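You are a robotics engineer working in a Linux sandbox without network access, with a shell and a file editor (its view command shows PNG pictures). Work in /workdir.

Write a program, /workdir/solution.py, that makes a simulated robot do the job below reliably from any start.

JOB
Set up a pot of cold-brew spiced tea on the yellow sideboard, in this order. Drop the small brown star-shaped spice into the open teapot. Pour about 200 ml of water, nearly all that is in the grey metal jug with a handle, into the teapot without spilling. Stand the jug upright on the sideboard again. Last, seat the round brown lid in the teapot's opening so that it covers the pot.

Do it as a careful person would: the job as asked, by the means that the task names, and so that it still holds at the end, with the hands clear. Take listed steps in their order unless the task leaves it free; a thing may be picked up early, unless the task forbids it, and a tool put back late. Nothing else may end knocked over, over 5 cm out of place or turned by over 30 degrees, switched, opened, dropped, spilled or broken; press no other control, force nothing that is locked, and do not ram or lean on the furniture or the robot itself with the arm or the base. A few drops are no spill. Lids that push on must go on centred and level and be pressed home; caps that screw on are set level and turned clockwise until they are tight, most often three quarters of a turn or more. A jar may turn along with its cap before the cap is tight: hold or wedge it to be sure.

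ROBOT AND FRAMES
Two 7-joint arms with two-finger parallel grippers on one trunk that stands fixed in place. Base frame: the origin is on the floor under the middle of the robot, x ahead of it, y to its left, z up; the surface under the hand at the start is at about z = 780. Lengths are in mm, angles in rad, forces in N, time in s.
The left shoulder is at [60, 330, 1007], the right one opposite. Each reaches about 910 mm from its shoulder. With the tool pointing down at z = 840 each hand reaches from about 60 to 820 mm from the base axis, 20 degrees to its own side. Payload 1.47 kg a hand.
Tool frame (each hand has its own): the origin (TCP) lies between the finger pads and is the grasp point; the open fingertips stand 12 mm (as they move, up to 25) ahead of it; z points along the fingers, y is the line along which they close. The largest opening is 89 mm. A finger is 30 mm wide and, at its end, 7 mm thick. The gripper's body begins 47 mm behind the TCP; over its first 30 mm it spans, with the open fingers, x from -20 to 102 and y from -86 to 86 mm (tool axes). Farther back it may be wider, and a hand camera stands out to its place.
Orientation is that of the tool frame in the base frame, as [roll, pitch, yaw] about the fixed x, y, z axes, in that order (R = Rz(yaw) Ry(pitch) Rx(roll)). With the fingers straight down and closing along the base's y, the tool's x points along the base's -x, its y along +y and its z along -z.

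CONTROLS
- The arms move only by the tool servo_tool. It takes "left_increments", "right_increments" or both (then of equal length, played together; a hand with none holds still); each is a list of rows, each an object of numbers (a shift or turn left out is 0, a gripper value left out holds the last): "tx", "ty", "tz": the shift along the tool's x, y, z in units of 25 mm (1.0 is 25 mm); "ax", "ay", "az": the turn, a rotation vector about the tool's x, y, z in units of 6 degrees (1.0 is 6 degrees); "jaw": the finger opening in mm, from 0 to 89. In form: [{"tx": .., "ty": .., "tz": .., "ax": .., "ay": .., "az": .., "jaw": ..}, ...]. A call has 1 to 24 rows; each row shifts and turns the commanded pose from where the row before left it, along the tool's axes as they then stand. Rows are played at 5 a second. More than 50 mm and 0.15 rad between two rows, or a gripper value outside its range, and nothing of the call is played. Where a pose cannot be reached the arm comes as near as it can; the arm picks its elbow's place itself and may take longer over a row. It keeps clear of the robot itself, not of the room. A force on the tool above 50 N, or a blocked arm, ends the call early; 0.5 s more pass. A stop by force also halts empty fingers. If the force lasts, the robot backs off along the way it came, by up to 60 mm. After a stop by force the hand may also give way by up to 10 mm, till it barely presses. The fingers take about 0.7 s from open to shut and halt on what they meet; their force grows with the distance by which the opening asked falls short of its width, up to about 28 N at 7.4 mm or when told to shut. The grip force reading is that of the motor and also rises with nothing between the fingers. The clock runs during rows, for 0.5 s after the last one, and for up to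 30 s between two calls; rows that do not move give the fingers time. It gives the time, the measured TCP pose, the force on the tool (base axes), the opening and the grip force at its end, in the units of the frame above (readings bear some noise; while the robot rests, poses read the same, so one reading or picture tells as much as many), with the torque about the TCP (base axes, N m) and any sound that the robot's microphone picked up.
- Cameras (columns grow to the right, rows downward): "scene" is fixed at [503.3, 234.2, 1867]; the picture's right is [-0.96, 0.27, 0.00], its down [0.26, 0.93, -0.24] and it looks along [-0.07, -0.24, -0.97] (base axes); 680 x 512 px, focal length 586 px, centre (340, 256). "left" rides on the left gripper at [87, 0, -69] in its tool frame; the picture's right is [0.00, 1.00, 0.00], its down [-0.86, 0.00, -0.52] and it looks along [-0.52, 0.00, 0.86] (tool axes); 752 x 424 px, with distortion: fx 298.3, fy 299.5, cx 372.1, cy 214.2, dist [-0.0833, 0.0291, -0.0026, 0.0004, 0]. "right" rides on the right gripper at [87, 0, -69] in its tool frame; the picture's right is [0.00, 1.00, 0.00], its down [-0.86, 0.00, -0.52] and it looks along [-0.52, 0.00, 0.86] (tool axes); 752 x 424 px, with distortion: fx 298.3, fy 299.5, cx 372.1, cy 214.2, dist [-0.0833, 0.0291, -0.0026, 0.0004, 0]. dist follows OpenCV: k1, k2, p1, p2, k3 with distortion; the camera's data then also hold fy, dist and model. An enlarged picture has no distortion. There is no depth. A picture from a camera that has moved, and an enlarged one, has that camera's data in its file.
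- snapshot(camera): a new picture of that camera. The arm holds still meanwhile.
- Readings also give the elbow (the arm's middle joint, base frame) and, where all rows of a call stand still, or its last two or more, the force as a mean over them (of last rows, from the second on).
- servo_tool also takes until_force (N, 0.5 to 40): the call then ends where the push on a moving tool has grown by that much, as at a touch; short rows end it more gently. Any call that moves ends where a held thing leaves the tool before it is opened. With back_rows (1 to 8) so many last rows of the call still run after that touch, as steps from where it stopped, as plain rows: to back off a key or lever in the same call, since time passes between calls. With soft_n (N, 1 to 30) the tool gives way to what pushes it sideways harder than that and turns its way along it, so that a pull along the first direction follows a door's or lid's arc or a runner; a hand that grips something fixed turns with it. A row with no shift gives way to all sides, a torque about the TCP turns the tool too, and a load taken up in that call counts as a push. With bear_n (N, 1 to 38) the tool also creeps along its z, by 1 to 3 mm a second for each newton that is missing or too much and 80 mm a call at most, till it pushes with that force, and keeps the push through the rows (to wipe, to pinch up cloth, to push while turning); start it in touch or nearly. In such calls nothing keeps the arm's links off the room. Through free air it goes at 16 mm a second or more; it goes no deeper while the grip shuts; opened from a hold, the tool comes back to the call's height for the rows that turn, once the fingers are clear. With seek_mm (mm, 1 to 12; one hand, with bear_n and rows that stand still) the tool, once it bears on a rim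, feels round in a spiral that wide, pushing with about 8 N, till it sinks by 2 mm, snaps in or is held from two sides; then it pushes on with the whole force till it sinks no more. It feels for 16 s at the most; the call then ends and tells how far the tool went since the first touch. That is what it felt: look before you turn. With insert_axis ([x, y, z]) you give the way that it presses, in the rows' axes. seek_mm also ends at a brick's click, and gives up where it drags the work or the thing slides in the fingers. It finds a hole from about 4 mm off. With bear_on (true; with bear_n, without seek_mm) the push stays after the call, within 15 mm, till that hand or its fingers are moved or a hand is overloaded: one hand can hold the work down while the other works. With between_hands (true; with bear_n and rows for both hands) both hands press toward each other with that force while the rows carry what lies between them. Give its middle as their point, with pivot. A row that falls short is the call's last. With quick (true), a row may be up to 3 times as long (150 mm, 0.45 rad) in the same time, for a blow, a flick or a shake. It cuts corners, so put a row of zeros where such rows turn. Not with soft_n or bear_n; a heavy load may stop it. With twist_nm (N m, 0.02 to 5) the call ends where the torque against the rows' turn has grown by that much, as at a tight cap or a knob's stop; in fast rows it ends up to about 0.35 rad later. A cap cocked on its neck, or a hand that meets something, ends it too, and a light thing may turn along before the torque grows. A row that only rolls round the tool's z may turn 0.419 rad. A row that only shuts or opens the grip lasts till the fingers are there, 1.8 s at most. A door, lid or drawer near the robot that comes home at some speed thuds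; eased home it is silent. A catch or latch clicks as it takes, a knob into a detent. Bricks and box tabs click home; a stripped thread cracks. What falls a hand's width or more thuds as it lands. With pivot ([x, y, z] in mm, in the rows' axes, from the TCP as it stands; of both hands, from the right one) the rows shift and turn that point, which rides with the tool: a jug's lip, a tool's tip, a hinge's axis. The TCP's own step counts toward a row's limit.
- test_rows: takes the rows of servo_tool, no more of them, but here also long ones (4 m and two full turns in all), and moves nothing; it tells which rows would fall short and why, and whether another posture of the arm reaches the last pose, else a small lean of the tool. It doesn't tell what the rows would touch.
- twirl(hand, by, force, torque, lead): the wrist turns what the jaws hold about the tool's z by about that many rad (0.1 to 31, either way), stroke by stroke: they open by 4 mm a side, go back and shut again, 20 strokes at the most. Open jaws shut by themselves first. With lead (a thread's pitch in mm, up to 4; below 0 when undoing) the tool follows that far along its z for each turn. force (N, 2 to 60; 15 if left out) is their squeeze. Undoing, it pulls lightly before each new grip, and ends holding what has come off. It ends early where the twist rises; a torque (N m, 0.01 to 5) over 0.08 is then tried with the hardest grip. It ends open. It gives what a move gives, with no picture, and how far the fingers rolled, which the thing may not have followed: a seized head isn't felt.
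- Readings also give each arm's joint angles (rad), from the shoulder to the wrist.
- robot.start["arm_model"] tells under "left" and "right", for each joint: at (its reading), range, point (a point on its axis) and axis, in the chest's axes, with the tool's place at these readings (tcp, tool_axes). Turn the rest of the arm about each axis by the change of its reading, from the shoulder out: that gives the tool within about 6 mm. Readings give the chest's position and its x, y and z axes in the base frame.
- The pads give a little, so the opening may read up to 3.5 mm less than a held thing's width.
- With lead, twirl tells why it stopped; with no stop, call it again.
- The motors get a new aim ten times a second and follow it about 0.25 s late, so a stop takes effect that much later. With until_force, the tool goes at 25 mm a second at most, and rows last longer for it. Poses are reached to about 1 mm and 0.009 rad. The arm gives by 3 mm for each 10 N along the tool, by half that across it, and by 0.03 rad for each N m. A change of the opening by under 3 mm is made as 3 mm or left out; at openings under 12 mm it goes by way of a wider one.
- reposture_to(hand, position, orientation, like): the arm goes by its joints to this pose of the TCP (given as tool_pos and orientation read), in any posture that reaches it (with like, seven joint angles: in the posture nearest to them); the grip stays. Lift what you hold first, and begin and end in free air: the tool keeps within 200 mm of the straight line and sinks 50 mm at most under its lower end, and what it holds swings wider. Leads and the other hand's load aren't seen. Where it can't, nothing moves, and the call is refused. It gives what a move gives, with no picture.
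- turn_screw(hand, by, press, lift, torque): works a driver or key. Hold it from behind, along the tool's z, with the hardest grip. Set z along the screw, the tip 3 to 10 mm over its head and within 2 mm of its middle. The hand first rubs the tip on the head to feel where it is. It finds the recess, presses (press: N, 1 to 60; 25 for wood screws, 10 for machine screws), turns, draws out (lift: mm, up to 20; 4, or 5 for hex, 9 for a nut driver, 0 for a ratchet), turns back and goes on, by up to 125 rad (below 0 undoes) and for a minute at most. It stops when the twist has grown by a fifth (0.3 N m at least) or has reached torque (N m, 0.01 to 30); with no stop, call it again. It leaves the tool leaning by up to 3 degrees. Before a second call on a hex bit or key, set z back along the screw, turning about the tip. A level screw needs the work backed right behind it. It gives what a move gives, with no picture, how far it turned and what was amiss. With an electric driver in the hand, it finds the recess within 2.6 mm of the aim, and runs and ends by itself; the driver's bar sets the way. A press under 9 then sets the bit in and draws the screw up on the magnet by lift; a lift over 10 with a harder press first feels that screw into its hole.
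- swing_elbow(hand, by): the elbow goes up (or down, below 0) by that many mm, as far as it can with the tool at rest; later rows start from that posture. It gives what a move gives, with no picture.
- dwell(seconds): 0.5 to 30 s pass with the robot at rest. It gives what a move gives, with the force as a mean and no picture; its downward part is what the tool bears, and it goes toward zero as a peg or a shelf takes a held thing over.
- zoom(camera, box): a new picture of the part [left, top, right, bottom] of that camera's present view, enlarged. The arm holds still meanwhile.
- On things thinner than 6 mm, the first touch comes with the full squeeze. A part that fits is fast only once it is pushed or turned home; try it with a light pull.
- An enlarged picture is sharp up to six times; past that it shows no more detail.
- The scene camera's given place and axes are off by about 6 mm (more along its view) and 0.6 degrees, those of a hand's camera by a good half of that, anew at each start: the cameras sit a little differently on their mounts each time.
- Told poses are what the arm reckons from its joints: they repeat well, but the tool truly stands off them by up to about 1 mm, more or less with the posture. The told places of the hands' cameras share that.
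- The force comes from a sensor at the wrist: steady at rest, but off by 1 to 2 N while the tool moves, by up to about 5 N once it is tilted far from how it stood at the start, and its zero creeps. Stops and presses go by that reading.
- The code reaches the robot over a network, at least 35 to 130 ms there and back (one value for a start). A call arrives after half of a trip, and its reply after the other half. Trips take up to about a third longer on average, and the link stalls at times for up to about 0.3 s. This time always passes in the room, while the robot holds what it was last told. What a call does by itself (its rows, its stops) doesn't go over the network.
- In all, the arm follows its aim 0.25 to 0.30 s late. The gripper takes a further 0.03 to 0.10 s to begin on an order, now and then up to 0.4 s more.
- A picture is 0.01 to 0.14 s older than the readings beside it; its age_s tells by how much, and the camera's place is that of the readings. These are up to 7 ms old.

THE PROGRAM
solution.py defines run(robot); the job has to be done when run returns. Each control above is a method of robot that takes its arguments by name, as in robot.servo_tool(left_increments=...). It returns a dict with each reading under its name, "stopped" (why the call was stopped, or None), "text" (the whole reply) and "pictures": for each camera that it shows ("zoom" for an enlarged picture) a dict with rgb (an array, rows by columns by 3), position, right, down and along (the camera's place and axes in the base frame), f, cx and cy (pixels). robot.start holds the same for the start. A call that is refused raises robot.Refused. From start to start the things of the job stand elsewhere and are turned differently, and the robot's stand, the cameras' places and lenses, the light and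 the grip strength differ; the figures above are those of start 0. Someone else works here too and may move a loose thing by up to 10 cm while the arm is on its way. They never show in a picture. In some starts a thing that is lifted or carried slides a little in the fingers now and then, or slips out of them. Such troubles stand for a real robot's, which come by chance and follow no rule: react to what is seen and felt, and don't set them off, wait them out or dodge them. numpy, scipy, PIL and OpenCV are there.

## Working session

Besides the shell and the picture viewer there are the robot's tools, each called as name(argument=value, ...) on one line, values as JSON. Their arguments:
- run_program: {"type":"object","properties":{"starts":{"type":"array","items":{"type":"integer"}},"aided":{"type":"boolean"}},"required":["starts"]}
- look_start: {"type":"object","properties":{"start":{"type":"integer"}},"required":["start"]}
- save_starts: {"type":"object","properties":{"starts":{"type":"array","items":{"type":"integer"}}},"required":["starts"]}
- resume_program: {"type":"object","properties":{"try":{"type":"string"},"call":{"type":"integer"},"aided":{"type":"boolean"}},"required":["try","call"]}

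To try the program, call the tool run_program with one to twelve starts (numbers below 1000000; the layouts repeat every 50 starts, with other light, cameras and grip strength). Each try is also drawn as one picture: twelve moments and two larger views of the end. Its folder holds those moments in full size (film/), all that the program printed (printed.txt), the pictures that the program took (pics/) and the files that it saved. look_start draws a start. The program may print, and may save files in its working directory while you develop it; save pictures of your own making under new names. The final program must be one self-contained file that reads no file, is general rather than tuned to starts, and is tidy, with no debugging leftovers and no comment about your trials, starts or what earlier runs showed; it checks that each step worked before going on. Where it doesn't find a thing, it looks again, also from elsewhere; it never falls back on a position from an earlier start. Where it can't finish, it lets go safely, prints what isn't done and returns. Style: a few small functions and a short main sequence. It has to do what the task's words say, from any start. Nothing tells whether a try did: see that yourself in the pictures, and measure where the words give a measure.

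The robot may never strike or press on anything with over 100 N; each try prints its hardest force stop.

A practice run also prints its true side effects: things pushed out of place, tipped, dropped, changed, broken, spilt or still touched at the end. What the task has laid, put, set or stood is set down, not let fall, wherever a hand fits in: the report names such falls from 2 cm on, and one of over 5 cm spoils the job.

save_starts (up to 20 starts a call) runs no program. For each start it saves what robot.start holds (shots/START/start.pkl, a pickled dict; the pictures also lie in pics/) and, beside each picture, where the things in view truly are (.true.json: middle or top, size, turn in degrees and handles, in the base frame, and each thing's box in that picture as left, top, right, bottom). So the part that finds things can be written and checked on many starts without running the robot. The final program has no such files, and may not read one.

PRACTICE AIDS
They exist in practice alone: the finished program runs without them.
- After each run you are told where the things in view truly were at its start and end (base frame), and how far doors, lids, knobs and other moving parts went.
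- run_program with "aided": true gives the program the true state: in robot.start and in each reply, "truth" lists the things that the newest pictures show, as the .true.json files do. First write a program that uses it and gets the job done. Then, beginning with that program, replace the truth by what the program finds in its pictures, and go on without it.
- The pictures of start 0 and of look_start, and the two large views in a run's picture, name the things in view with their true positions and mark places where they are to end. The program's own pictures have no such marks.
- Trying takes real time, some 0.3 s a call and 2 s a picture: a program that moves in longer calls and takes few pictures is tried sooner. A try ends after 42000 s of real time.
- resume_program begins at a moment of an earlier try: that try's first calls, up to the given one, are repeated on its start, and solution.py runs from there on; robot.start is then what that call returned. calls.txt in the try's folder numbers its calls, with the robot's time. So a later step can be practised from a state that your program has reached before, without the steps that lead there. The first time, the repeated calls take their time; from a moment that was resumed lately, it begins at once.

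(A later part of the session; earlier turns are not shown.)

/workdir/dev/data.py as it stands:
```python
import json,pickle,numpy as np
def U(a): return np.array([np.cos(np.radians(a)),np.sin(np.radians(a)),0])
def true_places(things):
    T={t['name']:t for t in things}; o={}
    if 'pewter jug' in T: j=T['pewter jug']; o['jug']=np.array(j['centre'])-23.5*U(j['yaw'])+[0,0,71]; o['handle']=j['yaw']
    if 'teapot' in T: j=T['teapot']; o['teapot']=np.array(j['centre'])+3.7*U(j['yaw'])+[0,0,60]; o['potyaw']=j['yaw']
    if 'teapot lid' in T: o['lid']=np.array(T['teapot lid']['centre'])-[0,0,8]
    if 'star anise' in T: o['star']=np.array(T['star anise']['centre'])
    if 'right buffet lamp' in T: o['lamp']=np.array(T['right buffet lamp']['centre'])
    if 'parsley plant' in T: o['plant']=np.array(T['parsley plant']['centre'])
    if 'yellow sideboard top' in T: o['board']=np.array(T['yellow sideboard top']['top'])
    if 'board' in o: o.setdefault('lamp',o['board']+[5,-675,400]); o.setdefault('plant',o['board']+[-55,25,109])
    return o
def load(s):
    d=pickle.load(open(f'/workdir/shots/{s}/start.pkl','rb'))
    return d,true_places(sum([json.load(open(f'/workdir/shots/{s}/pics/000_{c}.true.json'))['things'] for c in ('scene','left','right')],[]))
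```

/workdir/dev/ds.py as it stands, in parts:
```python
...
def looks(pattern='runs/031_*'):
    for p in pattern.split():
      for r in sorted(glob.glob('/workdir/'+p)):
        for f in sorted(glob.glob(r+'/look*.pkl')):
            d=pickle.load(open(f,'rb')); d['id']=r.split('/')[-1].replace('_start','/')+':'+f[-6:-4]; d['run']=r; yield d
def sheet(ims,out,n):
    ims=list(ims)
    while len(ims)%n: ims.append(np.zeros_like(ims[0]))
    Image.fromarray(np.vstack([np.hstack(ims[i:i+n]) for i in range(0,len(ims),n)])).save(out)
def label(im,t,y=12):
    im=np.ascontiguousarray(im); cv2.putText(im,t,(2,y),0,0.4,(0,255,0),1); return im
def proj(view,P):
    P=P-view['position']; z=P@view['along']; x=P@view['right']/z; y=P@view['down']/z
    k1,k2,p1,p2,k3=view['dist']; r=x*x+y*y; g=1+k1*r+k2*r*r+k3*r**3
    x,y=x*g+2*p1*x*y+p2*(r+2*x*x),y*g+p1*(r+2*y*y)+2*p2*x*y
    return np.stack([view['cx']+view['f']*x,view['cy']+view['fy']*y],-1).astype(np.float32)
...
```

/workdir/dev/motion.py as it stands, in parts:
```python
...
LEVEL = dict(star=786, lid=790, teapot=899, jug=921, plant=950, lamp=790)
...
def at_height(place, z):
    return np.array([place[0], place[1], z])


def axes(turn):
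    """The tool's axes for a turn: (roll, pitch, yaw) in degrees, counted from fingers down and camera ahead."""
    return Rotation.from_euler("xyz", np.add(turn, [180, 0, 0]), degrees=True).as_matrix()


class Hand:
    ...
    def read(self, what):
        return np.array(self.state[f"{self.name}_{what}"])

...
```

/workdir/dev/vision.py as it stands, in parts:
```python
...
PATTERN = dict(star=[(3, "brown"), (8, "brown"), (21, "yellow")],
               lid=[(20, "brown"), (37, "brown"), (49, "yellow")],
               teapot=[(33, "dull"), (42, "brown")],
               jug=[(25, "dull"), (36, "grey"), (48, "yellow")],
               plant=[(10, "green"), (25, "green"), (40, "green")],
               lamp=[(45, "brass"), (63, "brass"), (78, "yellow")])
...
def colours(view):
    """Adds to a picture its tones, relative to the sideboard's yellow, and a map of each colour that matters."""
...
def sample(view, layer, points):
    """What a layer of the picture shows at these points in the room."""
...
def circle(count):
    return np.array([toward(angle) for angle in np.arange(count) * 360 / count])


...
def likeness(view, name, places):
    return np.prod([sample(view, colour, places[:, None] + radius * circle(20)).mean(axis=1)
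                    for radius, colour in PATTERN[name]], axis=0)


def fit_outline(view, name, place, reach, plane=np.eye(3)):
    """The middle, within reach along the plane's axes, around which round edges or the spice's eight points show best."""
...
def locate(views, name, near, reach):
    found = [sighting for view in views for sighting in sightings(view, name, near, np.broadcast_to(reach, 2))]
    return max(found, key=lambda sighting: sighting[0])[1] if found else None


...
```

```bash
cd /workdir; cat dev/lk.py dev/ds.py; cat dev/mockmany.py; python3 - <<'E'
import pickle,glob
for s in (110,113,117):
  for f in sorted(glob.glob(f'runs/045_start{s}/look*.pkl'))[:26]:
    d=pickle.load(open(f,'rb')); print(f[-22:],d['by'],d['up'],d['name'],d['hand'],d['pose'][0].round(),d['pose'][1].round())
E
```

```text
import sys,pickle,glob,numpy as np,cv2
from PIL import Image
def sheet(files,out,n=3,k=0.75):
    ims=[]
    for f in files:
        d=pickle.load(open(f,'rb')); im=d['view']['rgb'].copy()
        im=cv2.resize(im,None,fx=k,fy=k,interpolation=cv2.INTER_AREA)
        cv2.putText(im,f"{f.split('/')[-2][4:]} {f[-6:-4]} {d['by']} {d['name']} {d['hand'][0]}",(5,15),0,0.5,(0,255,0),1)
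        ims.append(im)
    while len(ims)%n: ims.append(np.zeros_like(ims[0]))
    Image.fromarray(np.vstack([np.hstack(ims[i:i+n]) for i in range(0,len(ims),n)])).save(out)
if __name__=='__main__':
    sheet(sys.argv[2:],sys.argv[1])
import pickle,glob,numpy as np,cv2
from PIL import Image
np.set_printoptions(precision=2,suppress=True,linewidth=200)
def looks(pattern='runs/031_*'):
    for p in pattern.split():
      for r in sorted(glob.glob('/workdir/'+p)):
        for f in sorted(glob.glob(r+'/look*.pkl')):
            d=pickle.load(open(f,'rb')); d['id']=r.split('/')[-1].replace('_start','/')+':'+f[-6:-4]; d['run']=r; yield d
def sheet(ims,out,n):
    ims=list(ims)
    while len(ims)%n: ims.append(np.zeros_like(ims[0]))
    Image.fromarray(np.vstack([np.hstack(ims[i:i+n]) for i in range(0,len(ims),n)])).save(out)
def label(im,t,y=12):
    im=np.ascontiguousarray(im); cv2.putText(im,t,(2,y),0,0.4,(0,255,0),1); return im
def proj(view,P):
    P=P-view['position']; z=P@view['along']; x=P@view['right']/z; y=P@view['down']/z
    k1,k2,p1,p2,k3=view['dist']; r=x*x+y*y; g=1+k1*r+k2*r*r+k3*r**3
    x,y=x*g+2*p1*x*y+p2*(r+2*x*x),y*g+p1*(r+2*y*y)+2*p2*x*y
    return np.stack([view['cx']+view['f']*x,view['cy']+view['fy']*y],-1).astype(np.float32)
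def patch(view,c,half,step,A=np.eye(3),img=None):
    g=np.arange(-half,half+step/2,step); P=c+g[:,None,None]*A[:,0]+g[None,:,None]*A[:,1]
    return cv2.remap(view['rgb'] if img is None else img,proj(view,P),None,cv2.INTER_LINEAR)
import sys; sys.path.insert(0,'/workdir/dev')
from mock import *
def layouts(n,seed=0):
    rng=np.random.default_rng(seed); base=[data.load(s) for s in range(30)]
    for i in range(n):
        d,t=base[i%30]; t={k:np.array(v,float) if np.ndim(v) else v for k,v in t.items()}
        if i>=30:
            while True:
                u={k:np.array(v,float) if np.ndim(v) else v for k,v in t.items()}
                for k in ('jug','teapot','star','lid'): u[k][:2]+=rng.uniform(-50,50,2)
                u['handle']=rng.choice([0,180,-90,-90,90])+rng.normal()*12; u['potyaw']=rng.uniform(-180,180)
                D=lambda a,b:np.linalg.norm((u[a]-u[b])[:2]); xs=t['board'][0]
                if D('jug','lamp')>194 and D('jug','teapot')>150 and D('lid','teapot')>130 and D('star','teapot')>130 and D('star','jug')>105 and D('lid','jug')>125 and D('star','lid')>85 and D('lid','plant')>130 and D('star','plant')>115 and D('teapot','plant')>200 and D('star','lamp')>200 and u['teapot'][0]<min(670,xs+135) and u['teapot'][1]<125 and min(u[k][0] for k in ('jug','star','lid'))>xs-222: break
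            t=u; d=base[rng.integers(30)][0] if False else d
        yield i,d,t
def evaluate(G,n=90,show=20):
    import collections; C=collections.Counter(); cl=[];flips=0;short=0; split=[]; sink=[]
    for i,d,t in layouts(n):
        R,w,ch=simulate(G,d,scene_of(t,G['LEVEL'])); m=max(abs(np.degrees(q[2])) for h,q,c in R.log); cl.append(w[0]); C[ch[-1]]+=1; flips+=m>100; short+=bool(R.short); split.append(m); sink.append(getattr(R,'sink',0))
        if w[0]<show or m>100 or R.short:
            print(i,ch,'%.0f'%w[0],np.array(w[1][:3]),w[1][3][int(np.argmin(w[1][:3]))],R.K['right'].fk(w[2])[0],np.degrees(w[2][:3]),w[3],'q3max %.0f'%m,max(R.log,key=lambda e:abs(e[1][2]))[::2] if m>100 else '','SHORT' if R.short else '',*R.short[:1],flush=True)
    print(sorted(C.items()))
    print('clear pct',np.percentile(cl,[0,5,10,25,50]),'flips',flips,'short',short,'q3',np.percentile(split,[50,90,100]),'sink',np.percentile(sink,[50,90,100]))
if __name__=='__main__':
    evaluate(build(patch=open(sys.argv[1]).read() if len(sys.argv)>1 and sys.argv[1]!='-' else ''),int(sys.argv[2]) if len(sys.argv)>2 else 90)
45_start110/look00.pkl survey survey None left [ 370.  149. 1171.] [ -0. -35.   0.]
45_start110/look01.pkl survey survey None right [ 370. -150. 1170.] [ -0. -35.   0.]
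45_start110/look02.pkl inspect_jug survey None right [ 179. -284. 1040.] [  0. -20.  21.]
45_start110/look03.pkl close_in close_in star left [254. 123. 955.] [ -0.   0. -17.]
45_start110/look04.pkl close_in close_in star left [254. 128. 881.] [ -0.   0. -17.]
45_start110/look05.pkl sight_teapot drop_spice None left [ 517.  -35. 1078.] [  0. -20. -39.]
45_start110/look06.pkl survey survey None left [ 370.  151. 1170.] [ -0. -35.   0.]
45_start110/look07.pkl survey survey None right [ 370. -150. 1171.] [  0. -35.  -0.]
45_start110/look08.pkl inspect_jug survey None right [ 179. -284. 1040.] [ -0. -20.  21.]
45_start110/look09.pkl survey survey None left [ 371.  149. 1170.] [  0. -35.  -0.]
45_start110/look10.pkl survey survey None right [ 370. -150. 1170.] [  0. -35.   0.]
45_start110/look11.pkl inspect_jug survey None right [ 179. -285. 1040.] [  0. -20.  21.]
45_start110/look12.pkl close_in close_in jug right [ 254. -295. 1001.] [ 0.  0. 36.]
45_start110/look13.pkl close_in close_in jug right [ 256. -297.  958.] [-0. -0. 37.]
45_start110/look14.pkl survey survey None left [ 369.  151. 1170.] [  0. -35.   0.]
45_start110/look15.pkl survey survey None right [ 370. -150. 1170.] [ -0. -35.   0.]
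45_start110/look16.pkl inspect_jug survey None right [ 180. -283. 1040.] [  0. -20.  21.]
45_start110/look17.pkl close_in close_in jug right [ 253. -294. 1000.] [-0.  0. 37.]
45_start110/look18.pkl close_in close_in jug right [ 257. -298.  958.] [ 0.  0. 37.]
45_start110/look19.pkl survey survey None left [ 370.  150. 1170.] [ -0. -35.   0.]
45_start110/look20.pkl survey survey None right [ 370. -149. 1170.] [  0. -35.   0.]
45_start110/look21.pkl inspect_jug survey None right [ 179. -284. 1040.] [  0. -20.  21.]
45_start110/look22.pkl close_in close_in jug right [ 254. -227. 1000.] [ -0.   0. 144.]
45_start110/look23.pkl close_in close_in jug right [ 260. -233.  958.] [  0.   0. 145.]
45_start110/look24.pkl rim_depth pour_water None right [ 259. -231.  882.] [ -0.   0. 144.]
45_start110/look25.pkl rim_depth pour_water None right [ 260. -231. 1050.] [ -0.  -0. 144.]
45_start113/look00.pkl survey survey None left [ 370.  151. 1169.] [  0. -35.   0.]
45_start113/look01.pkl survey survey None right [ 370. -150. 1170.] [ -0. -35.   0.]
45_start113/look02.pkl inspect_jug survey None right [ 531. -173. 1040.] [ -0. -20.  18.]
45_start113/look03.pkl survey survey None left [ 370.  151. 1170.] [ -0. -35.   0.]
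45_start113/look04.pkl survey survey None right [ 370. -149. 1170.] [ -0. -35.   0.]
45_start113/look05.pkl inspect_jug survey None right [ 532. -173. 1040.] [ -0. -20.  19.]
45_start113/look06.pkl survey survey None left [ 370.  150. 1170.] [  0. -35.   0.]
45_start113/look07.pkl survey survey None right [ 370. -150. 1170.] [ -0. -35.   0.]
45_start113/look08.pkl inspect_jug survey None right [ 532. -172. 1040.] [ -0. -20.  18.]
45_start113/look09.pkl close_in close_in star left [365.  13. 956.] [  0.  -0. -46.]
45_start113/look10.pkl close_in close_in star left [374.  14. 881.] [  0.   0. -46.]
45_start113/look11.pkl sight_teapot drop_spice None left [ 469.  105. 1078.] [ -0. -20. -29.]
45_start113/look12.pkl survey survey None left [ 370.  150. 1170.] [ -0. -35.  -0.]
45_start113/look13.pkl survey survey None right [ 370. -150. 1170.] [  0. -35.  -0.]
45_start113/look14.pkl inspect_jug survey None right [ 532. -173. 1040.] [ -0. -20.  18.]
45_start113/look15.pkl survey survey None left [ 370.  149. 1170.] [ -0. -35.   0.]
45_start113/look16.pkl survey survey None right [ 370. -150. 1170.] [ -0. -35.   0.]
45_start113/look17.pkl inspect_jug survey None right [ 532. -173. 1040.] [  0. -20.  19.]
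45_start113/look18.pkl close_in close_in jug right [ 559. -199. 1000.] [ -0.   0. -25.]
45_start113/look19.pkl close_in close_in jug right [ 562. -193.  959.] [  0.  -0. -25.]
45_start113/look20.pkl rim_depth pour_water None right [ 562. -195.  883.] [ -1.  -0. -26.]
45_start113/look21.pkl rim_depth pour_water None right [ 561. -199. 1050.] [  0.   0. -26.]
45_start113/look22.pkl sight_teapot pour_water None right [ 392.   94. 1048.] [-0. -0. 86.]
45_start113/look23.pkl rim_depth tip_jug None right [ 392.   94. 1048.] [ 0. -0. 86.]
45_start113/look24.pkl rim_depth tip_jug None right [ 591.   60. 1042.] [-67.   0.  86.]
45_start113/look25.pkl pour_water attempt None right [ 560. -195. 1000.] [ -0.   0. -25.]
45_start117/look00.pkl survey survey None left [ 370.  151. 1170.] [ -0. -35.   0.]
45_start117/look01.pkl survey survey None right [ 370. -150. 1170.] [  0. -35.  -0.]
45_start117/look02.pkl inspect_jug survey None right [ 227. -163. 1040.] [ -0. -20.  45.]
45_start117/look03.pkl close_in close_in star left [397. 180. 958.] [ -0.  24. -99.]
45_start117/look04.pkl close_in close_in star left [391. 174. 882.] [  0.  24. -99.]
45_start117/look05.pkl survey survey None left [ 370.  151. 1170.] [ -0. -35.   0.]
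45_start117/look06.pkl survey survey None right [ 370. -150. 1170.] [ -0. -35.  -0.]
45_start117/look07.pkl inspect_jug survey None right [ 227. -163. 1040.] [ -0. -20.  45.]
45_start117/look08.pkl close_in close_in star left [397. 186. 957.] [ -0.  24. -98.]
45_start117/look09.pkl close_in close_in star left [391. 181. 882.] [  0.  24. -98.]
45_start117/look10.pkl survey survey None left [ 369.  151. 1170.] [  0. -35.   0.]
45_start117/look11.pkl survey survey None right [ 370. -150. 1170.] [ -0. -35.   0.]
45_start117/look12.pkl inspect_jug survey None right [ 228. -163. 1040.] [  0. -20.  45.]
45_start117/look13.pkl close_in close_in star left [397. 188. 958.] [  0.  24. -98.]
45_start117/look14.pkl close_in close_in star left [391. 186. 883.] [  0.  24. -98.]
45_start117/look15.pkl survey survey None left [ 370.  151. 1169.] [  0. -35.  -0.]
45_start117/look16.pkl survey survey None right [ 370. -150. 1170.] [  0. -35.  -0.]
45_start117/look17.pkl inspect_jug survey None right [ 228. -163. 1040.] [ -0. -20.  45.]
45_start117/look18.pkl close_in close_in star left [397. 197. 957.] [ -0.  24. -96.]
45_start117/look19.pkl close_in close_in star left [392. 192. 883.] [  0.  24. -96.]
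45_start117/look20.pkl survey survey None left [ 370.  151. 1170.] [ -0. -35.   0.]
45_start117/look21.pkl survey survey None right [ 370. -150. 1170.] [ -0. -35.   0.]
45_start117/look22.pkl inspect_jug survey None right [ 228. -163. 1040.] [ -0. -20.  45.]
45_start117/look23.pkl close_in close_in star left [402. 204. 957.] [  0.  24. -95.]
45_start117/look24.pkl survey survey None left [ 370.  151. 1169.] [  0. -35.   0.]
45_start117/look25.pkl survey survey None right [ 370. -150. 1170.] [  0. -35.   0.]
```

```bash
cd /workdir; python3 dev/lk.py /tmp/a.png runs/045_start110/look{02,11,12,13,21,25}.pkl runs/045_start113/look{02,08,19}.pkl runs/045_start117/look{03,04,23}.pkl
```

```text
(no output)
```

View /tmp/a.png

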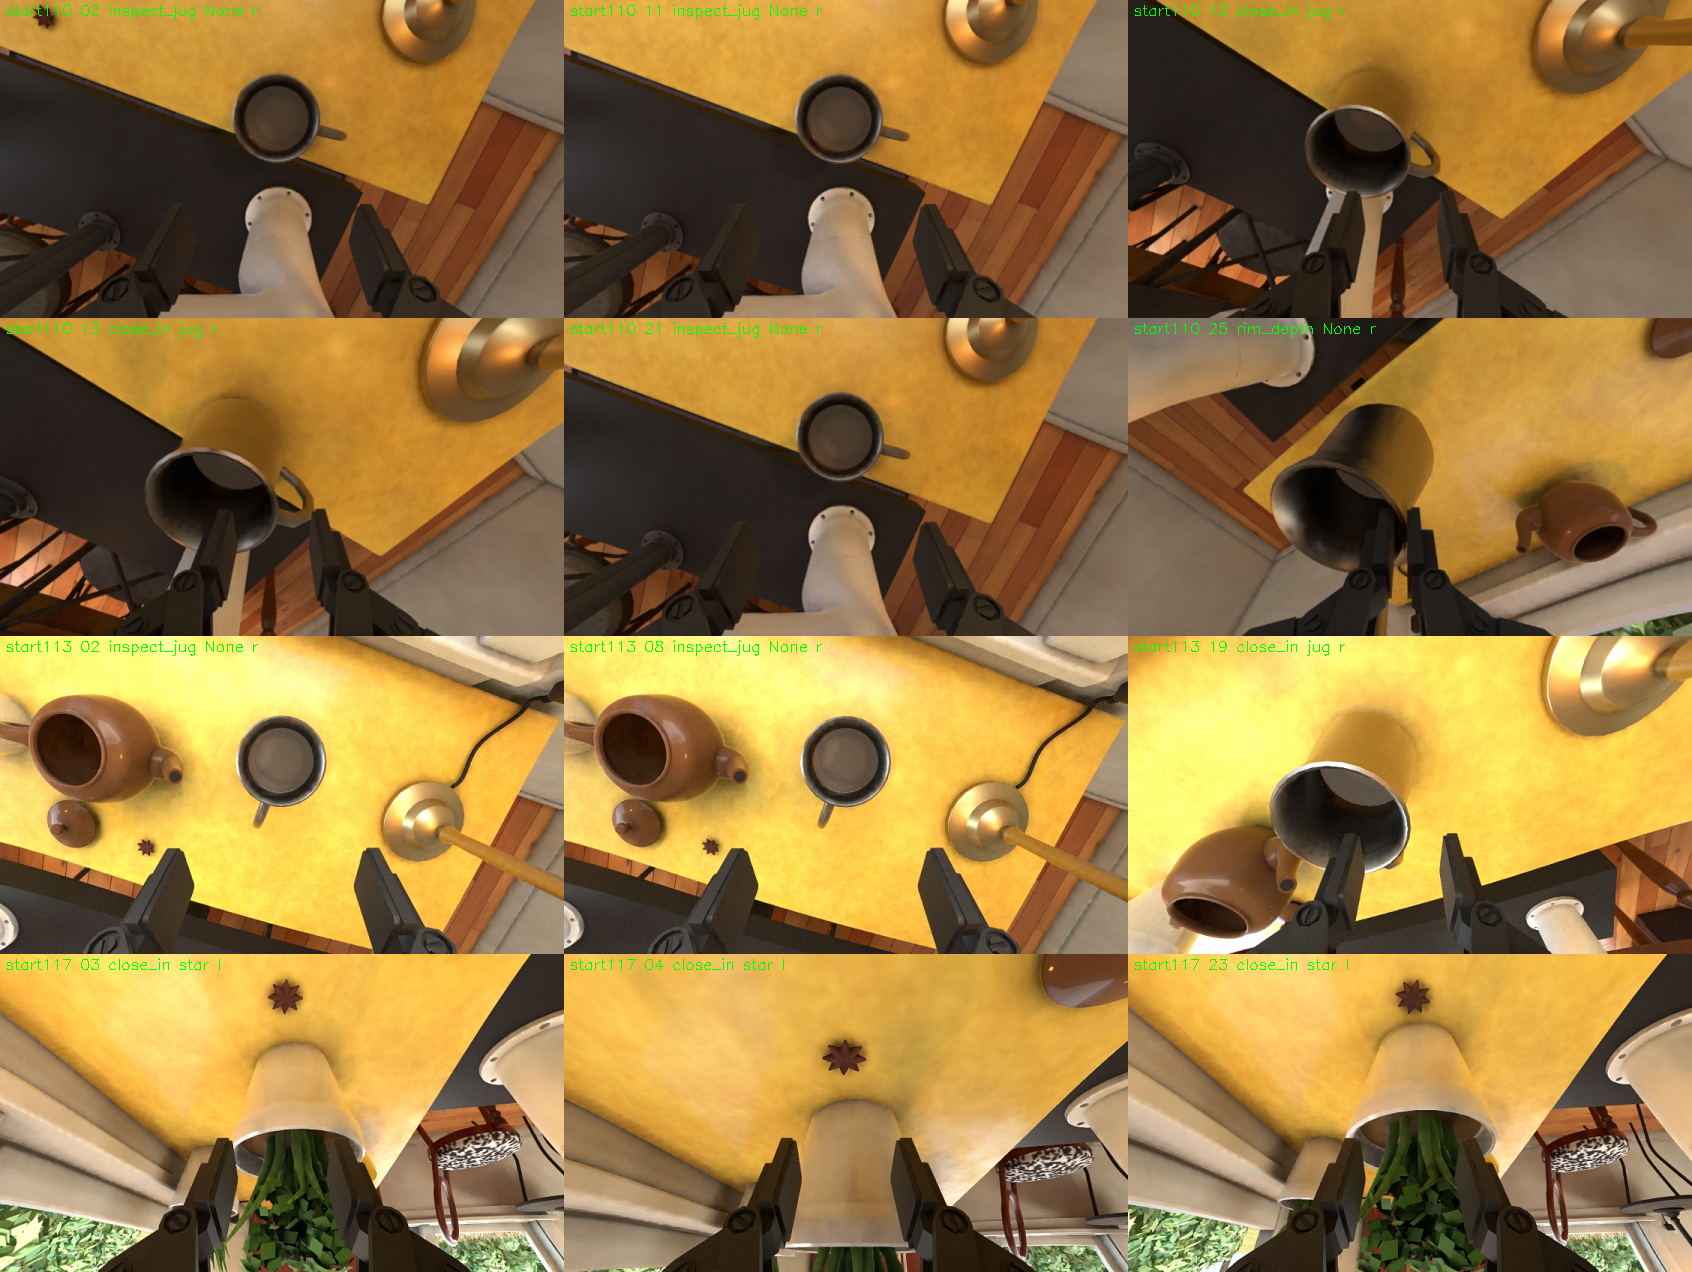

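```bash
cd /workdir; ls -d runs/*/ | while read d; do n=$(ls $d | grep -c '^look'); [ $n -gt 0 ] && echo -n "$d:$n "; done; echo; cat dev/ev8.py; sed -n 1,40p dev/mock.py
```

```text
runs/012_start0/:24 runs/012_start17/:24 runs/018_start0/:3 runs/018_start12/:3 runs/020_start17/:4 runs/021_start12/:5 runs/021_start17/:5 runs/026_start1/:22 runs/026_start2/:22 runs/026_start3/:22 runs/026_start5/:22 runs/026_start6/:22 runs/026_start8/:22 runs/027_start54/:23 runs/027_start57/:23 runs/027_start59/:23 runs/027_start60/:23 runs/027_start61/:23 runs/027_start63/:23 runs/027_start64/:23 runs/027_start65/:23 runs/027_start66/:23 runs/027_start68/:23 runs/027_start69/:23 runs/027_start70/:27 runs/028_start65/:23 runs/030_start65/:22 runs/030_start73/:22 runs/031_start50/:26 runs/031_start62/:33 runs/031_start67/:26 runs/031_start71/:22 runs/031_start72/:29 runs/031_start73/:22 runs/031_start74/:22 runs/031_start75/:26 runs/031_start76/:22 runs/031_start77/:30 runs/031_start78/:38 runs/031_start79/:22 runs/034_start100/:28 runs/034_start101/:27 runs/034_start102/:34 runs/034_start103/:27 runs/037_start102/:35 runs/037_start103/:28 runs/037_start104/:45 runs/037_start105/:61 runs/037_start106/:28 runs/037_start107/:28 runs/037_start108/:35 runs/037_start109/:28 runs/044_start104/:34 runs/044_start105/:28 runs/044_start106/:28 runs/044_start108/:28 runs/045_start110/:52 runs/045_start111/:28 runs/045_start112/:28 runs/045_start113/:43 runs/045_start114/:28 runs/045_start115/:28 runs/045_start116/:57 runs/045_start117/:29 
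import sys,time; sys.path.insert(0,'/workdir/dev')
from ds import *
exec(open('/workdir/dev/motion.py').read()+open('/workdir/dev/vision.py').read())
ims=[];E=[]
for d in looks(sys.argv[1]):
    if d['by']=='close_in' and d['name']=='lid': grip=d['pose'][1]; pick=d
    if not(d['by']=='sight_teapot' and d['up']=='seat_lid'): continue
    v=colours(d['view']); p,t=d['pose']; A=axes(t); G=axes((0,round(grip[1]/8)*8,grip[2]))
    true=(d['true']['lid'][0]+[0,0,10]-p)@A+10*(UP@-G)
    nominal=(-24*UP+16*G[:,2])@G
    q,o=fit_outline(v,'lid',p+A@nominal,(8,8,6),A@G.T); off=(q-p)@A
    q2,o2=fit_outline(v,'lid',p+A@nominal,(8,8,0),A@G.T); off2=(q2-p)@A
    c=d['true']['teapot'][0]; op=locate([v],'teapot',c,30)
    if op is None: print(d['id'],'no pot'); continue
    side=1 if d['hand']=='left' else -1
    L=axes((0,round(grip[1]/8)*8,t[2]-(150*side if grip[1]>4 else 0)))
    e=[(op-L@x+L@true-c)[:2] for x in (off,off2,nominal)]; E.append([np.linalg.norm(x) for x in e])
    print(d['id'],d['hand'][0],round(grip[1]),'true',true-nominal,'fit',off-true,'%.2f'%o,off2-true,'%.2f'%o2,'pot',(op-c)@A,'err',np.array(E[-1]))
    im=d['view']['rgb'].copy()
    for u in proj(d['view'],q+43*circle(60)@(A@G.T).T): cv2.circle(im,(int(u[0]),int(u[1])),1,(0,255,255),-1)
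    for u in proj(d['view'],op+38.5*circle(30)): cv2.circle(im,(int(u[0]),int(u[1])),1,(0,255,255),-1)
    ims.append(label(im,d['id']))
print(np.percentile(E,[50,90,100],axis=0)); sheet(ims[-6:],'/tmp/a.png',2)
"""offline kinematic run of the steps: clearances of the right arm to the lamp"""
import sys,pickle,numpy as np
sys.path.insert(0,'/workdir/dev')
import data
from armview import Kin,clear,body
from scipy.spatial.transform import Rotation as Rot
def build(files=('motion','vision','steps'),patch=''):
    G={}
    exec(''.join(open(f'/workdir/dev/{f}.py').read() for f in files)+'\n'+patch,G)
    G['print']=lambda *a,**k:None; G['require']=lambda *a:None
    return G
class Mock:
    class Refused(Exception): pass
    def __init__(s,start,scene):
        s.start=dict(start); s.K={h:Kin(start,h) for h in ('left','right')}; s.q={h:np.array(start[h+'_joint angles']) for h in s.K}
        s.scene=scene; s.log=[]; s.short=[]; s.w={h:88 for h in s.K}; s.start.update(s.reply())
    def reply(s):
        o={'stopped':None,'t':0}
        for h,K in s.K.items():
            p,R,P,A=K.fk(s.q[h]); o.update({h+'_tool_pos':p,h+'_orientation':Rot.from_matrix(R).as_euler('xyz'),h+'_joint angles':s.q[h],h+'_grip_width':s.w[h],h+'_contact_force':[0,0,0],h+'_gripper_force':0,h+'_mean force':[0,0,0],h+'_elbow':P[3]})
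        return o
    def note(s,h):
        f=sys._getframe(2); ch=[]
        while f and len(ch)<8: ch.append(f.f_code.co_name); f=f.f_back
        ch=[c for c in ch if c not in ('play','follow','go','servo_tool','run','<module>','simulate')]
        s.log.append((h,s.q[h].copy(),ch[:3]))
    def servo_tool(s,**k):
        h='left' if 'left_increments' in k else 'right'; K=s.K[h]; p,R=K.fk(s.q[h])[:2]
        for r in k[h+'_increments']:
            if 'jaw' in r: s.w[h]=max(r['jaw'],11)+2; continue
            t=R@(np.array([r['tx'],r['ty'],r['tz']])*25); v=np.radians(np.array([r['ax'],r['ay'],r['az']])*6)
            for a in (0.5,1):
                q=K.ik(p+a*t,R@Rot.from_rotvec(a*v).as_matrix(),s.q[h])
                if q is None: s.note(h); s.short.append((h,p+a*t,s.log[-1][2],np.degrees(s.q[h])))
                else: s.q[h]=q
            p,R=p+t,R@Rot.from_rotvec(v).as_matrix(); s.note(h)
        return s.reply()
    def swing_elbow(s,hand,by):
        K=s.K[hand]; p,R=K.fk(s.q[hand])[:2]
        for _ in range(60):
```

```bash
cd /workdir; cat > dev/ev9.py <<'E'
"""colour/outline scores at the true places in close looks"""
import sys; sys.path.insert(0,'/workdir/dev')
from ds import *
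exec(open('/workdir/dev/motion.py').read()+open('/workdir/dev/vision.py').read())
if len(sys.argv)>2: exec(open(sys.argv[2]).read())
import collections
R=collections.defaultdict(list)
for d in looks(sys.argv[1]):
    if 'by' not in d: continue
    name={'inspect_jug':'jug','close_in':d.get('name'),'sight_teapot':'teapot','pour_water':'jug'}.get(d['by'])
    if name is None or name not in d['true'] or d['true'][name][2]>3: continue
    c=d['true'][name][0]
    if abs(c[2]-LEVEL[name])>4: continue
    if name!='teapot' and np.linalg.norm((c-d['pose'][0])[:2])>80: continue
    v=colours(d['view'])
    pl,o=fit_outline(v,name,at_height(c,LEVEL[name]),(8,8,0) if name=='star' else (10,10,6))
    parts=[sample(v,col,pl[None,None]+r*circle(20)).mean() for r,col in PATTERN[name]]
    f=locate([v],name,c+[4,-4,0],25)
    R[name,d['by']].append((np.prod(parts),o,d['id'],np.array(parts),None if f is None else np.linalg.norm((f-c)[:2]).round(1)))
for k,L in R.items():
    print(k,len(L),'colour',np.percentile([x[0] for x in L],[0,2,10,50]),'outline',np.percentile([x[1] for x in L],[0,2,10,50]),'miss',sum(x[4] is None for x in L),'err',np.percentile([x[4] for x in L if x[4] is not None],[50,90,100]))
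    for x in sorted(L,key=lambda x:x[0])[:5]+sorted(L,key=lambda x:x[1])[:3]: print('     %.2f %.2f'%x[:2],*x[2:])
E
time python3 dev/ev9.py 'runs/027_* runs/031_* runs/034_* runs/037_* runs/04[45]_*'
```

```text
('star', 'close_in') 107 colour [0.96 0.97 0.99 1.  ] outline [0.27 0.31 0.35 0.39] miss 0 err [3.5 7.8 9.2]
     0.96 0.46 027/68:03 [1.   0.96 1.  ] 1.6
     0.96 0.47 045/117:04 [1.   0.96 1.  ] 7.4
     0.97 0.43 034/100:05 [1.   0.97 1.  ] 3.6
     0.97 0.41 037/105:04 [1.   0.97 1.  ] 4.0
     0.98 0.45 045/117:19 [1.   0.98 1.  ] 8.4
     1.00 0.27 045/111:03 [1. 1. 1.] 5.2
     1.00 0.29 027/66:02 [1. 1. 1.] 4.5
     1.00 0.31 034/101:03 [1. 1. 1.] 1.6
('teapot', 'sight_teapot') 140 colour [0.87 0.93 0.95 0.99] outline [0.72 0.74 0.76 0.99] miss 0 err [ 3.5  8.2 11.4]
     0.87 0.99 027/66:04 [0.87 1.  ] 5.2
     0.89 1.00 031/79:04 [0.89 1.  ] 1.1
     0.92 0.78 045/116:26 [1.   0.92] 9.4
     0.93 1.00 027/59:04 [0.93 0.99] 3.4
     0.93 1.00 031/77:04 [0.94 0.99] 5.4
     0.97 0.72 027/57:21 [1.   0.97] 6.5
     0.99 0.73 027/68:21 [1.   0.99] 3.1
     1.00 0.73 034/101:25 [1. 1.] 1.7
('jug', 'close_in') 106 colour [0.25 0.3  0.43 0.67] outline [0.72 0.73 0.75 0.8 ] miss 2 err [ 4.25  6.07 10.3 ]
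     0.25 0.76 045/110:18 [1.   0.99 0.25] None
     0.25 0.76 045/110:13 [1.   0.99 0.25] None
     0.30 0.78 045/110:12 [1.  1.  0.3] 2.9
     0.30 0.78 045/110:17 [1.  1.  0.3] 3.2
     0.34 0.73 031/75:10 [1.   0.98 0.35] 4.0
     0.43 0.72 037/108:20 [1.   1.   0.43] 4.5
     0.65 0.72 027/59:09 [1.   1.   0.65] 1.0
     0.61 0.73 031/77:10 [1.   0.94 0.65] 5.6
('jug', 'pour_water') 44 colour [0.3  0.31 0.39 0.7 ] outline [0.78 0.78 0.79 0.84] miss 0 err [ 4.2   6.37 10.  ]
     0.30 0.82 045/113:25 [0.97 0.57 0.54] 5.8
     0.31 0.86 044/106:19 [0.95 0.82 0.4 ] 4.9
     0.37 0.84 027/60:15 [0.8  0.95 0.49] 2.6
     0.37 0.89 027/69:15 [0.84 0.89 0.5 ] 1.6
     0.38 0.80 044/108:19 [1.   0.92 0.42] 4.3
     0.76 0.78 045/115:19 [1.   0.9  0.84] 4.2
     0.81 0.78 034/103:19 [0.96 0.93 0.9 ] 10.0
     0.81 0.79 027/68:15 [0.96 0.93 0.91] 1.3
('lid', 'close_in') 110 colour [0.61 0.63 0.73 0.86] outline [0.78 0.8  0.83 0.87] miss 0 err [2.95 5.4  7.1 ]
     0.61 0.82 045/112:24 [1.   0.75 0.82] 5.4
     0.62 0.83 031/62:26 [1.   0.76 0.81] 2.9
     0.62 0.86 037/102:31 [1.   0.8  0.78] 2.3
     0.67 0.86 045/111:24 [1.   0.73 0.91] 1.0
     0.67 0.83 045/112:23 [1.   0.79 0.85] 5.2
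     0.85 0.78 031/62:29 [1.   0.85 1.  ] 2.2
     0.73 0.79 034/101:23 [1.   0.86 0.85] 1.6
     0.70 0.80 034/101:24 [1.   0.87 0.8 ] 2.1
('jug', 'inspect_jug') 111 colour [0.07 0.16 0.48 0.72] outline [0.88 0.89 0.9  0.91] miss 5 err [5.3 7.6 9.2]
     0.07 0.89 045/113:34 [0.29 0.24 0.94] None
     0.15 0.89 045/113:28 [0.44 0.37 0.93] None
     0.15 0.90 045/113:05 [0.3  0.53 0.95] None
     0.20 0.90 045/113:31 [0.46 0.48 0.93] None
     0.21 0.90 045/113:02 [0.42 0.52 0.95] None
     0.53 0.88 037/103:22 [0.64 0.89 0.95] 8.6
     0.55 0.88 034/103:22 [0.68 0.86 0.95] 8.4
     0.83 0.89 045/110:35 [0.97 1.   0.85] 5.3
real	0m44.537s
user	0m43.154s
sys	0m1.088s
```

```bash
cd /workdir; cat > dev/cal.py <<'E'
"""true camera mount errors per run and hand, from the truth"""
import sys; sys.path.insert(0,'/workdir/dev')
from ds import *
exec(open('/workdir/dev/motion.py').read()+open('/workdir/dev/vision.py').read())
import collections
O=collections.defaultdict(list)
for d in looks(sys.argv[1]):
    if 'by' not in d: continue
    v=colours(d['view']); p,t=d['pose']; A=axes(t)
    for name in ('star','lid','teapot','jug'):
        if name not in d['true'] or name not in d.get('seen',[name]) or d['true'][name][2]>1: continue
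        c=d['true'][name][0]
        if abs(c[2]-LEVEL[name])>1: continue
        if name=='teapot' and np.linalg.norm(d['true']['lid'][0]-c)<20: continue
        u=proj(v,c)
        if not (50<u[0]<700 and 40<u[1]<380): continue
        pl,o=fit_outline(v,name,c,(12,12,0) if name=='star' else (12,12,12))
        if o<dict(star=.2,lid=.7,teapot=.75,jug=.74)[name] or likeness(v,name,pl[None])[0]<dict(star=.8,lid=.5,teapot=.8,jug=.1)[name]: continue
        O[d['run'].split('/')[-1],d['hand']].append((name,d['by'],(c-v['position'])@A,(pl-c)@A,d['id']))
pickle.dump(dict(O),open('/workdir/dev/obs.pkl','wb'))
E
time python3 dev/cal.py 'runs/027_* runs/031_* runs/034_* runs/037_* runs/045_*'
cat > dev/cal2.py <<'E'
import pickle,numpy as np
np.set_printoptions(precision=2,suppress=True,linewidth=200)
O=pickle.load(open('/workdir/dev/obs.pkl','rb')); X={}; import collections; B=collections.defaultdict(list)
def skew(r): return np.array([[0,-r[2],r[1]],[r[2],0,-r[0]],[-r[1],r[0],0]])
for k,L in O.items():
    M=[];b=[]
    for name,by,r,e,i in L:
        u=r/np.linalg.norm(r); W=np.eye(3)-np.outer(u,u)*(1 if name=='star' else 1-25/np.linalg.norm(r))
        W=W*(0.35 if by=='survey' else 1)
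        M.append(W@np.hstack([np.eye(3),-skew(r)*np.pi/180])); b.append(W@e)
    M=np.vstack(M+[np.diag([.1,.1,.1,.5,.5,.5])]); b=np.r_[np.concatenate(b),np.zeros(6)]
    x=np.linalg.lstsq(M,b,rcond=None)[0]; X[k]=x
    for name,by,r,e,i in L:
        res=e-x[:3]-np.cross(x[3:]*np.pi/180,r); u=r/np.linalg.norm(r); B[name,by].append([res@u,np.linalg.norm(res-u*(res@u))])
    if k[0]>'04': print(k,len(L),x,'rms %.2f'%np.std(M@x-b))
print(np.mean(list(X.values()),0),np.std(list(X.values()),0)); pickle.dump(X,open('/workdir/dev/mount.pkl','wb'))
for k in sorted(B): print(k,len(B[k]),np.mean(B[k],0),np.std(B[k],0))
E
python3 dev/cal2.py
```

```text
('045_start110', 'left') 17 [ 0.54  0.21  0.35  0.46 -0.72 -0.21] rms 0.26
('045_start110', 'right') 35 [-8.65 -1.85  9.71  0.38 -0.21 -0.31] rms 0.86
('045_start111', 'left') 10 [ 0.63 -0.24  2.87  0.32 -0.63 -0.15] rms 0.29
('045_start111', 'right') 19 [-7.46 -1.63  6.09  0.62  0.18 -0.35] rms 0.80
('045_start112', 'left') 13 [-1.61  0.55 -0.41  0.22 -0.83 -0.8 ] rms 0.35
('045_start112', 'right') 32 [ 2.66  2.45  4.01  0.05 -0.19  0.06] rms 0.54
('045_start113', 'left') 24 [ 2.36 -1.84  3.56  0.25 -0.09  0.45] rms 0.26
('045_start113', 'right') 54 [-7.87 -2.42  4.83  0.27 -0.11 -0.11] rms 0.75
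('045_start114', 'left') 22 [-4.34  1.19  4.59  0.04 -0.08  0.36] rms 0.41
('045_start114', 'right') 21 [-3.2   2.16 -0.21  0.99  0.3  -0.05] rms 0.77
('045_start115', 'left') 14 [-0.74  1.31  0.2   0.64 -0.26  0.52] rms 0.42
('045_start115', 'right') 26 [-0.73 -1.97  7.79  0.09 -0.33 -0.16] rms 0.64
('045_start116', 'left') 42 [-7.16 -1.13  5.06  0.01 -0.47  0.25] rms 0.37
('045_start116', 'right') 48 [-1.87  3.18  3.02  0.14  0.29 -0.08] rms 0.52
('045_start117', 'left') 29 [ 8.1   1.87 -0.59  0.07 -0.43 -0.15] rms 0.38
('045_start117', 'right') 24 [-7.82  0.2   7.25 -0.1   0.05 -0.12] rms 0.47
[-0.03  0.1   3.46  0.24 -0.18 -0.02] [3.97 2.18 4.05 0.28 0.45 0.33]
('jug', 'close_in') 94 [-3.72  1.58] [4.65 0.96]
('jug', 'drop_spice') 4 [-4.82  0.83] [5.19 0.37]
('jug', 'inspect_jug') 91 [5.5  1.23] [3.4  0.57]
('jug', 'pour_water') 40 [-2.51  1.35] [5.1  0.84]
('jug', 'seat_lid') 17 [-0.79  0.68] [5.69 0.4 ]
('jug', 'sight_teapot') 32 [-2.27  0.85] [5.7  0.41]
('jug', 'survey') 306 [-1.33  1.45] [7.87 0.86]
('lid', 'close_in') 116 [-0.72  0.6 ] [2.9  0.34]
('lid', 'drop_spice') 4 [-3.92  0.39] [3.25 0.18]
('lid', 'inspect_jug') 22 [0.56 0.64] [4.78 0.36]
('lid', 'jug_slide') 9 [-3.74  0.89] [2.47 0.32]
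('lid', 'pour_water') 7 [-5.76  0.74] [2.64 0.25]
('lid', 'rim_depth') 4 [-2.59  0.88] [1.46 0.63]
('lid', 'sight_teapot') 34 [-2.84  0.88] [2.8  0.38]
('lid', 'survey') 243 [-2.73  0.96] [5.26 0.6 ]
('star', 'close_in') 99 [-4.26  0.86] [3.93 0.61]
('star', 'inspect_jug') 14 [-3.98  0.75] [4.45 0.44]
('star', 'survey') 66 [-3.3   1.52] [6.18 0.86]
('teapot', 'drop_spice') 12 [1.74 1.  ] [1.88 0.52]
('teapot', 'inspect_jug') 7 [3.78 1.65] [4.7 0.7]
('teapot', 'jug_slide') 13 [4.11 0.99] [1.9  0.64]
('teapot', 'pour_water') 1 [15.88  2.15] [0. 0.]
('teapot', 'rim_depth') 18 [5.18 1.51] [1.76 0.77]
('teapot', 'sight_teapot') 119 [2.18 0.9 ] [3.01 0.58]
('teapot', 'survey') 428 [6.43 1.49] [5.1  0.75]
real	1m1.302s
user	1m2.027s
sys	0m2.810s
```

```bash
cd /workdir; cat > /tmp/seat.py <<'E'
import sys; sys.path.insert(0,'/workdir/dev')
from ds import *
exec(open('/workdir/dev/motion.py').read())
for r in sorted(glob.glob('/workdir/runs/0[234][1457]_*')):
    try: A=pickle.load(open(r+'/arm.pkl','rb'))
    except Exception: continue
    held=None
    for d in looks('runs/'+r.split('/')[-1]):
        if d.get('by')=='sight_teapot' and d['up']=='seat_lid' and held is None:
            held=(d['true']['lid'][0]+[0,0,10]-d['pose'][0])@axes(d['pose'][1]); pot=d['true']['teapot'][0]
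    if held is None: continue
    n=0
    for e in A['log']:
        if 'lower' in e['by'] and 'sink_lid' in e['by']:
            p,t=e['pose']; c=p+axes(t)@held; n+=1
            if n<9: print(r[-12:],e['t'],c-pot-[0,0,10],'%.1f'%np.linalg.norm((c-pot)[:2]),t.round())
E
python3 /tmp/seat.py
```

```text
/031_start50 189.2 [ 0.71 -0.47 -0.25] 0.9 [  0.  -0. -29.]
/031_start62 231.6 [ 0.58 -0.01 -0.38] 0.6 [ -0.   0. -27.]
/031_start67 200.1 [ 0.98 -0.96 -0.17] 1.4 [-0.  0. 30.]
/031_start71 171.2 [-0.23  0.42 -0.16] 0.5 [ -0.   0. -26.]
/031_start72 206.6 [-0.06 -0.98  0.01] 1.0 [  0.   0. -24.]
/031_start73 166.1 [0.3  0.74 0.55] 0.8 [  0.  -0. -23.]
/031_start74 177.3 [-0.08  0.51  1.35] 0.5 [  -0.    8. -181.]
/031_start75 195.3 [ 0.01 -0.6   0.12] 0.6 [ -0.  -0. -35.]
/031_start76 170.0 [ 0.53 -0.72 -0.37] 0.9 [ -0.   0. -29.]
/031_start78 293.6 [ 0.75 -0.36  0.17] 0.8 [  0.   0. -23.]
/031_start79 167.7 [-0.92 -0.32  0.05] 1.0 [-0.  0. 36.]
034_start100 210.2 [-2.57  1.97  0.07] 3.2 [  0.  -0. -29.]
034_start101 222.7 [-2.03 -0.13 -0.51] 2.0 [  0.   0. -23.]
034_start103 203.7 [-0.96  0.82  0.69] 1.3 [  0.   0. -30.]
034_start103 207.1 [3.68 0.45 4.7 ] 3.7 [  0.   0. -30.]
034_start103 210.9 [0.98 3.02 0.21] 3.2 [ -0.   0. -30.]
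034_start103 214.7 [-2.15  2.59  4.09] 3.4 [ -0.   0. -30.]
034_start103 218.4 [-3.2   0.06 -0.32] 3.2 [ -0.  -0. -30.]
037_start102 264.0 [ 0.56 -0.29 -0.09] 0.6 [  0.   0. -24.]
037_start103 200.1 [-0.82 -1.72  0.4 ] 1.9 [  -0.   16. -180.]
037_start105 199.1 [ 8.67 -2.5   6.44] 9.0 [   0.    8. -189.]
037_start105 203.0 [13.87 -2.24  6.54] 14.0 [   0.    8. -189.]
037_start105 206.6 [10.7   1.05  6.52] 10.8 [   0.    8. -190.]
037_start105 210.2 [6.81 0.71 6.22] 6.8 [   0.    8. -189.]
037_start105 214.1 [ 3.91 -2.39  4.82] 4.6 [   0.    8. -189.]
037_start105 217.9 [ 6.91 -6.73  6.52] 9.6 [   0.    8. -189.]
037_start105 221.7 [11.37 -6.64  6.42] 13.2 [   0.    8. -190.]
037_start105 317.2 [11.14 -2.92  7.29] 11.5 [  -0.   16. -189.]
037_start106 212.0 [-2.44  7.36  7.82] 7.8 [  -0.    8. -191.]
037_start106 216.3 [2.16 7.43 7.73] 7.7 [  -0.    8. -191.]
037_start106 220.4 [ 0.27 11.4   7.92] 11.4 [  -0.    8. -191.]
037_start106 224.6 [-4.73 11.56  7.93] 12.5 [  -0.    8. -191.]
037_start106 228.7 [-6.72  6.71  7.12] 9.5 [  -0.    8. -191.]
037_start106 233.0 [-4.49  4.47  6.33] 6.3 [  -0.    8. -191.]
037_start106 237.6 [0.02 1.9  2.72] 1.9 [   0.    8. -191.]
037_start107 207.1 [-1.87  1.06 -0.79] 2.2 [ -0.   0. -29.]
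037_start108 248.8 [-1.13  0.42  1.12] 1.2 [  0.  -0. -23.]
037_start109 202.7 [-0.42  1.54  0.19] 1.6 [  0.   0. -30.]
044_start104 241.7 [ 1.11 -0.14 -0.06] 1.1 [ -0.   8. -39.]
044_start105 201.8 [-0.95  1.4   0.06] 1.7 [ -0.   8. -39.]
044_start106 210.2 [-0.69 -0.4   0.47] 0.8 [ -0.  -8. -41.]
044_start108 213.8 [-1.41 -0.61  0.27] 1.5 [ -0.  -0. -23.]
045_start110 420.2 [-0.73  2.42 -0.25] 2.5 [ -0.  -0. -39.]
045_start111 248.7 [-0.03  2.35  0.15] 2.3 [  0.   0. -31.]
045_start112 243.8 [-3.1   1.43  0.61] 3.4 [  0.   0. -27.]
045_start113 355.7 [ 2.39 -0.2   0.39] 2.4 [ -0.   0. -29.]
045_start114 242.6 [ 0.59 -0.09  0.24] 0.6 [ -0.  -0. -30.]
045_start115 240.7 [ 0.04  0.04 -0.44] 0.1 [  0.  -0. -38.]
045_start116 245.8 [-0.09  0.18  2.8 ] 0.2 [  0.  -0. -26.]
045_start116 249.5 [ 2.47 -0.42  7.15] 2.5 [ -0.   0. -27.]
045_start116 253.2 [0.55 2.8  2.86] 2.9 [ -0.   0. -27.]
045_start116 257.7 [-3.1   3.48  8.31] 4.7 [ -0.  -1. -27.]
045_start116 262.1 [-3.99  0.9   7.42] 4.1 [  0.  -1. -27.]
045_start116 265.8 [-1.8  -2.29  6.57] 2.9 [ -0.   0. -26.]
045_start116 269.5 [ 1.37 -3.22  7.9 ] 3.5 [  0.  -0. -27.]
045_start116 273.4 [7.95 0.86 8.98] 8.0 [  0.  -0. -27.]
```

```bash
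cd /workdir; python3 - <<'E'
import sys; sys.path.insert(0,'dev')
from ds import *
ims=[]
for s in range(30):
    d=pickle.load(open(f'shots/{s}/start.pkl','rb'))
    if s<4: print(d['left_tool_pos'],d['left_orientation'],d['right_tool_pos'],d['right_orientation'],d['left_grip_width'],d['right_grip_width'], list(d['pictures']))
    for h in ('left','right'):
        if s%2==0 and s<28: ims.append(label(cv2.resize(d['pictures'][h]['rgb'][230:,140:620],None,fx=.8,fy=.8),f'{s}{h}'))
sheet(ims,'/tmp/a.png',4)
E
```

```text
[357.3, 161.8, 1232.2] [-3.14, 0.0, 3.141] [381.0, -90.7, 1220.1] [3.14, 0.002, 3.14] 88.7 88.7 ['scene', 'right', 'left']
[342.2, 190.6, 1191.0] [3.14, 0.0, 3.142] [376.5, -107.5, 1198.4] [3.141, 0.0, -3.141] 88.8 88.8 ['scene', 'right', 'left']
[332.1, 207.6, 1203.7] [3.141, -0.002, 3.14] [377.0, -105.2, 1159.4] [3.141, 0.0, 3.141] 88.9 88.9 ['scene', 'right', 'left']
[322.1, 223.4, 1186.9] [3.141, 0.0, -3.141] [381.3, -87.1, 1208.2] [3.14, 0.002, 3.141] 88.7 88.7 ['scene', 'right', 'left']
```

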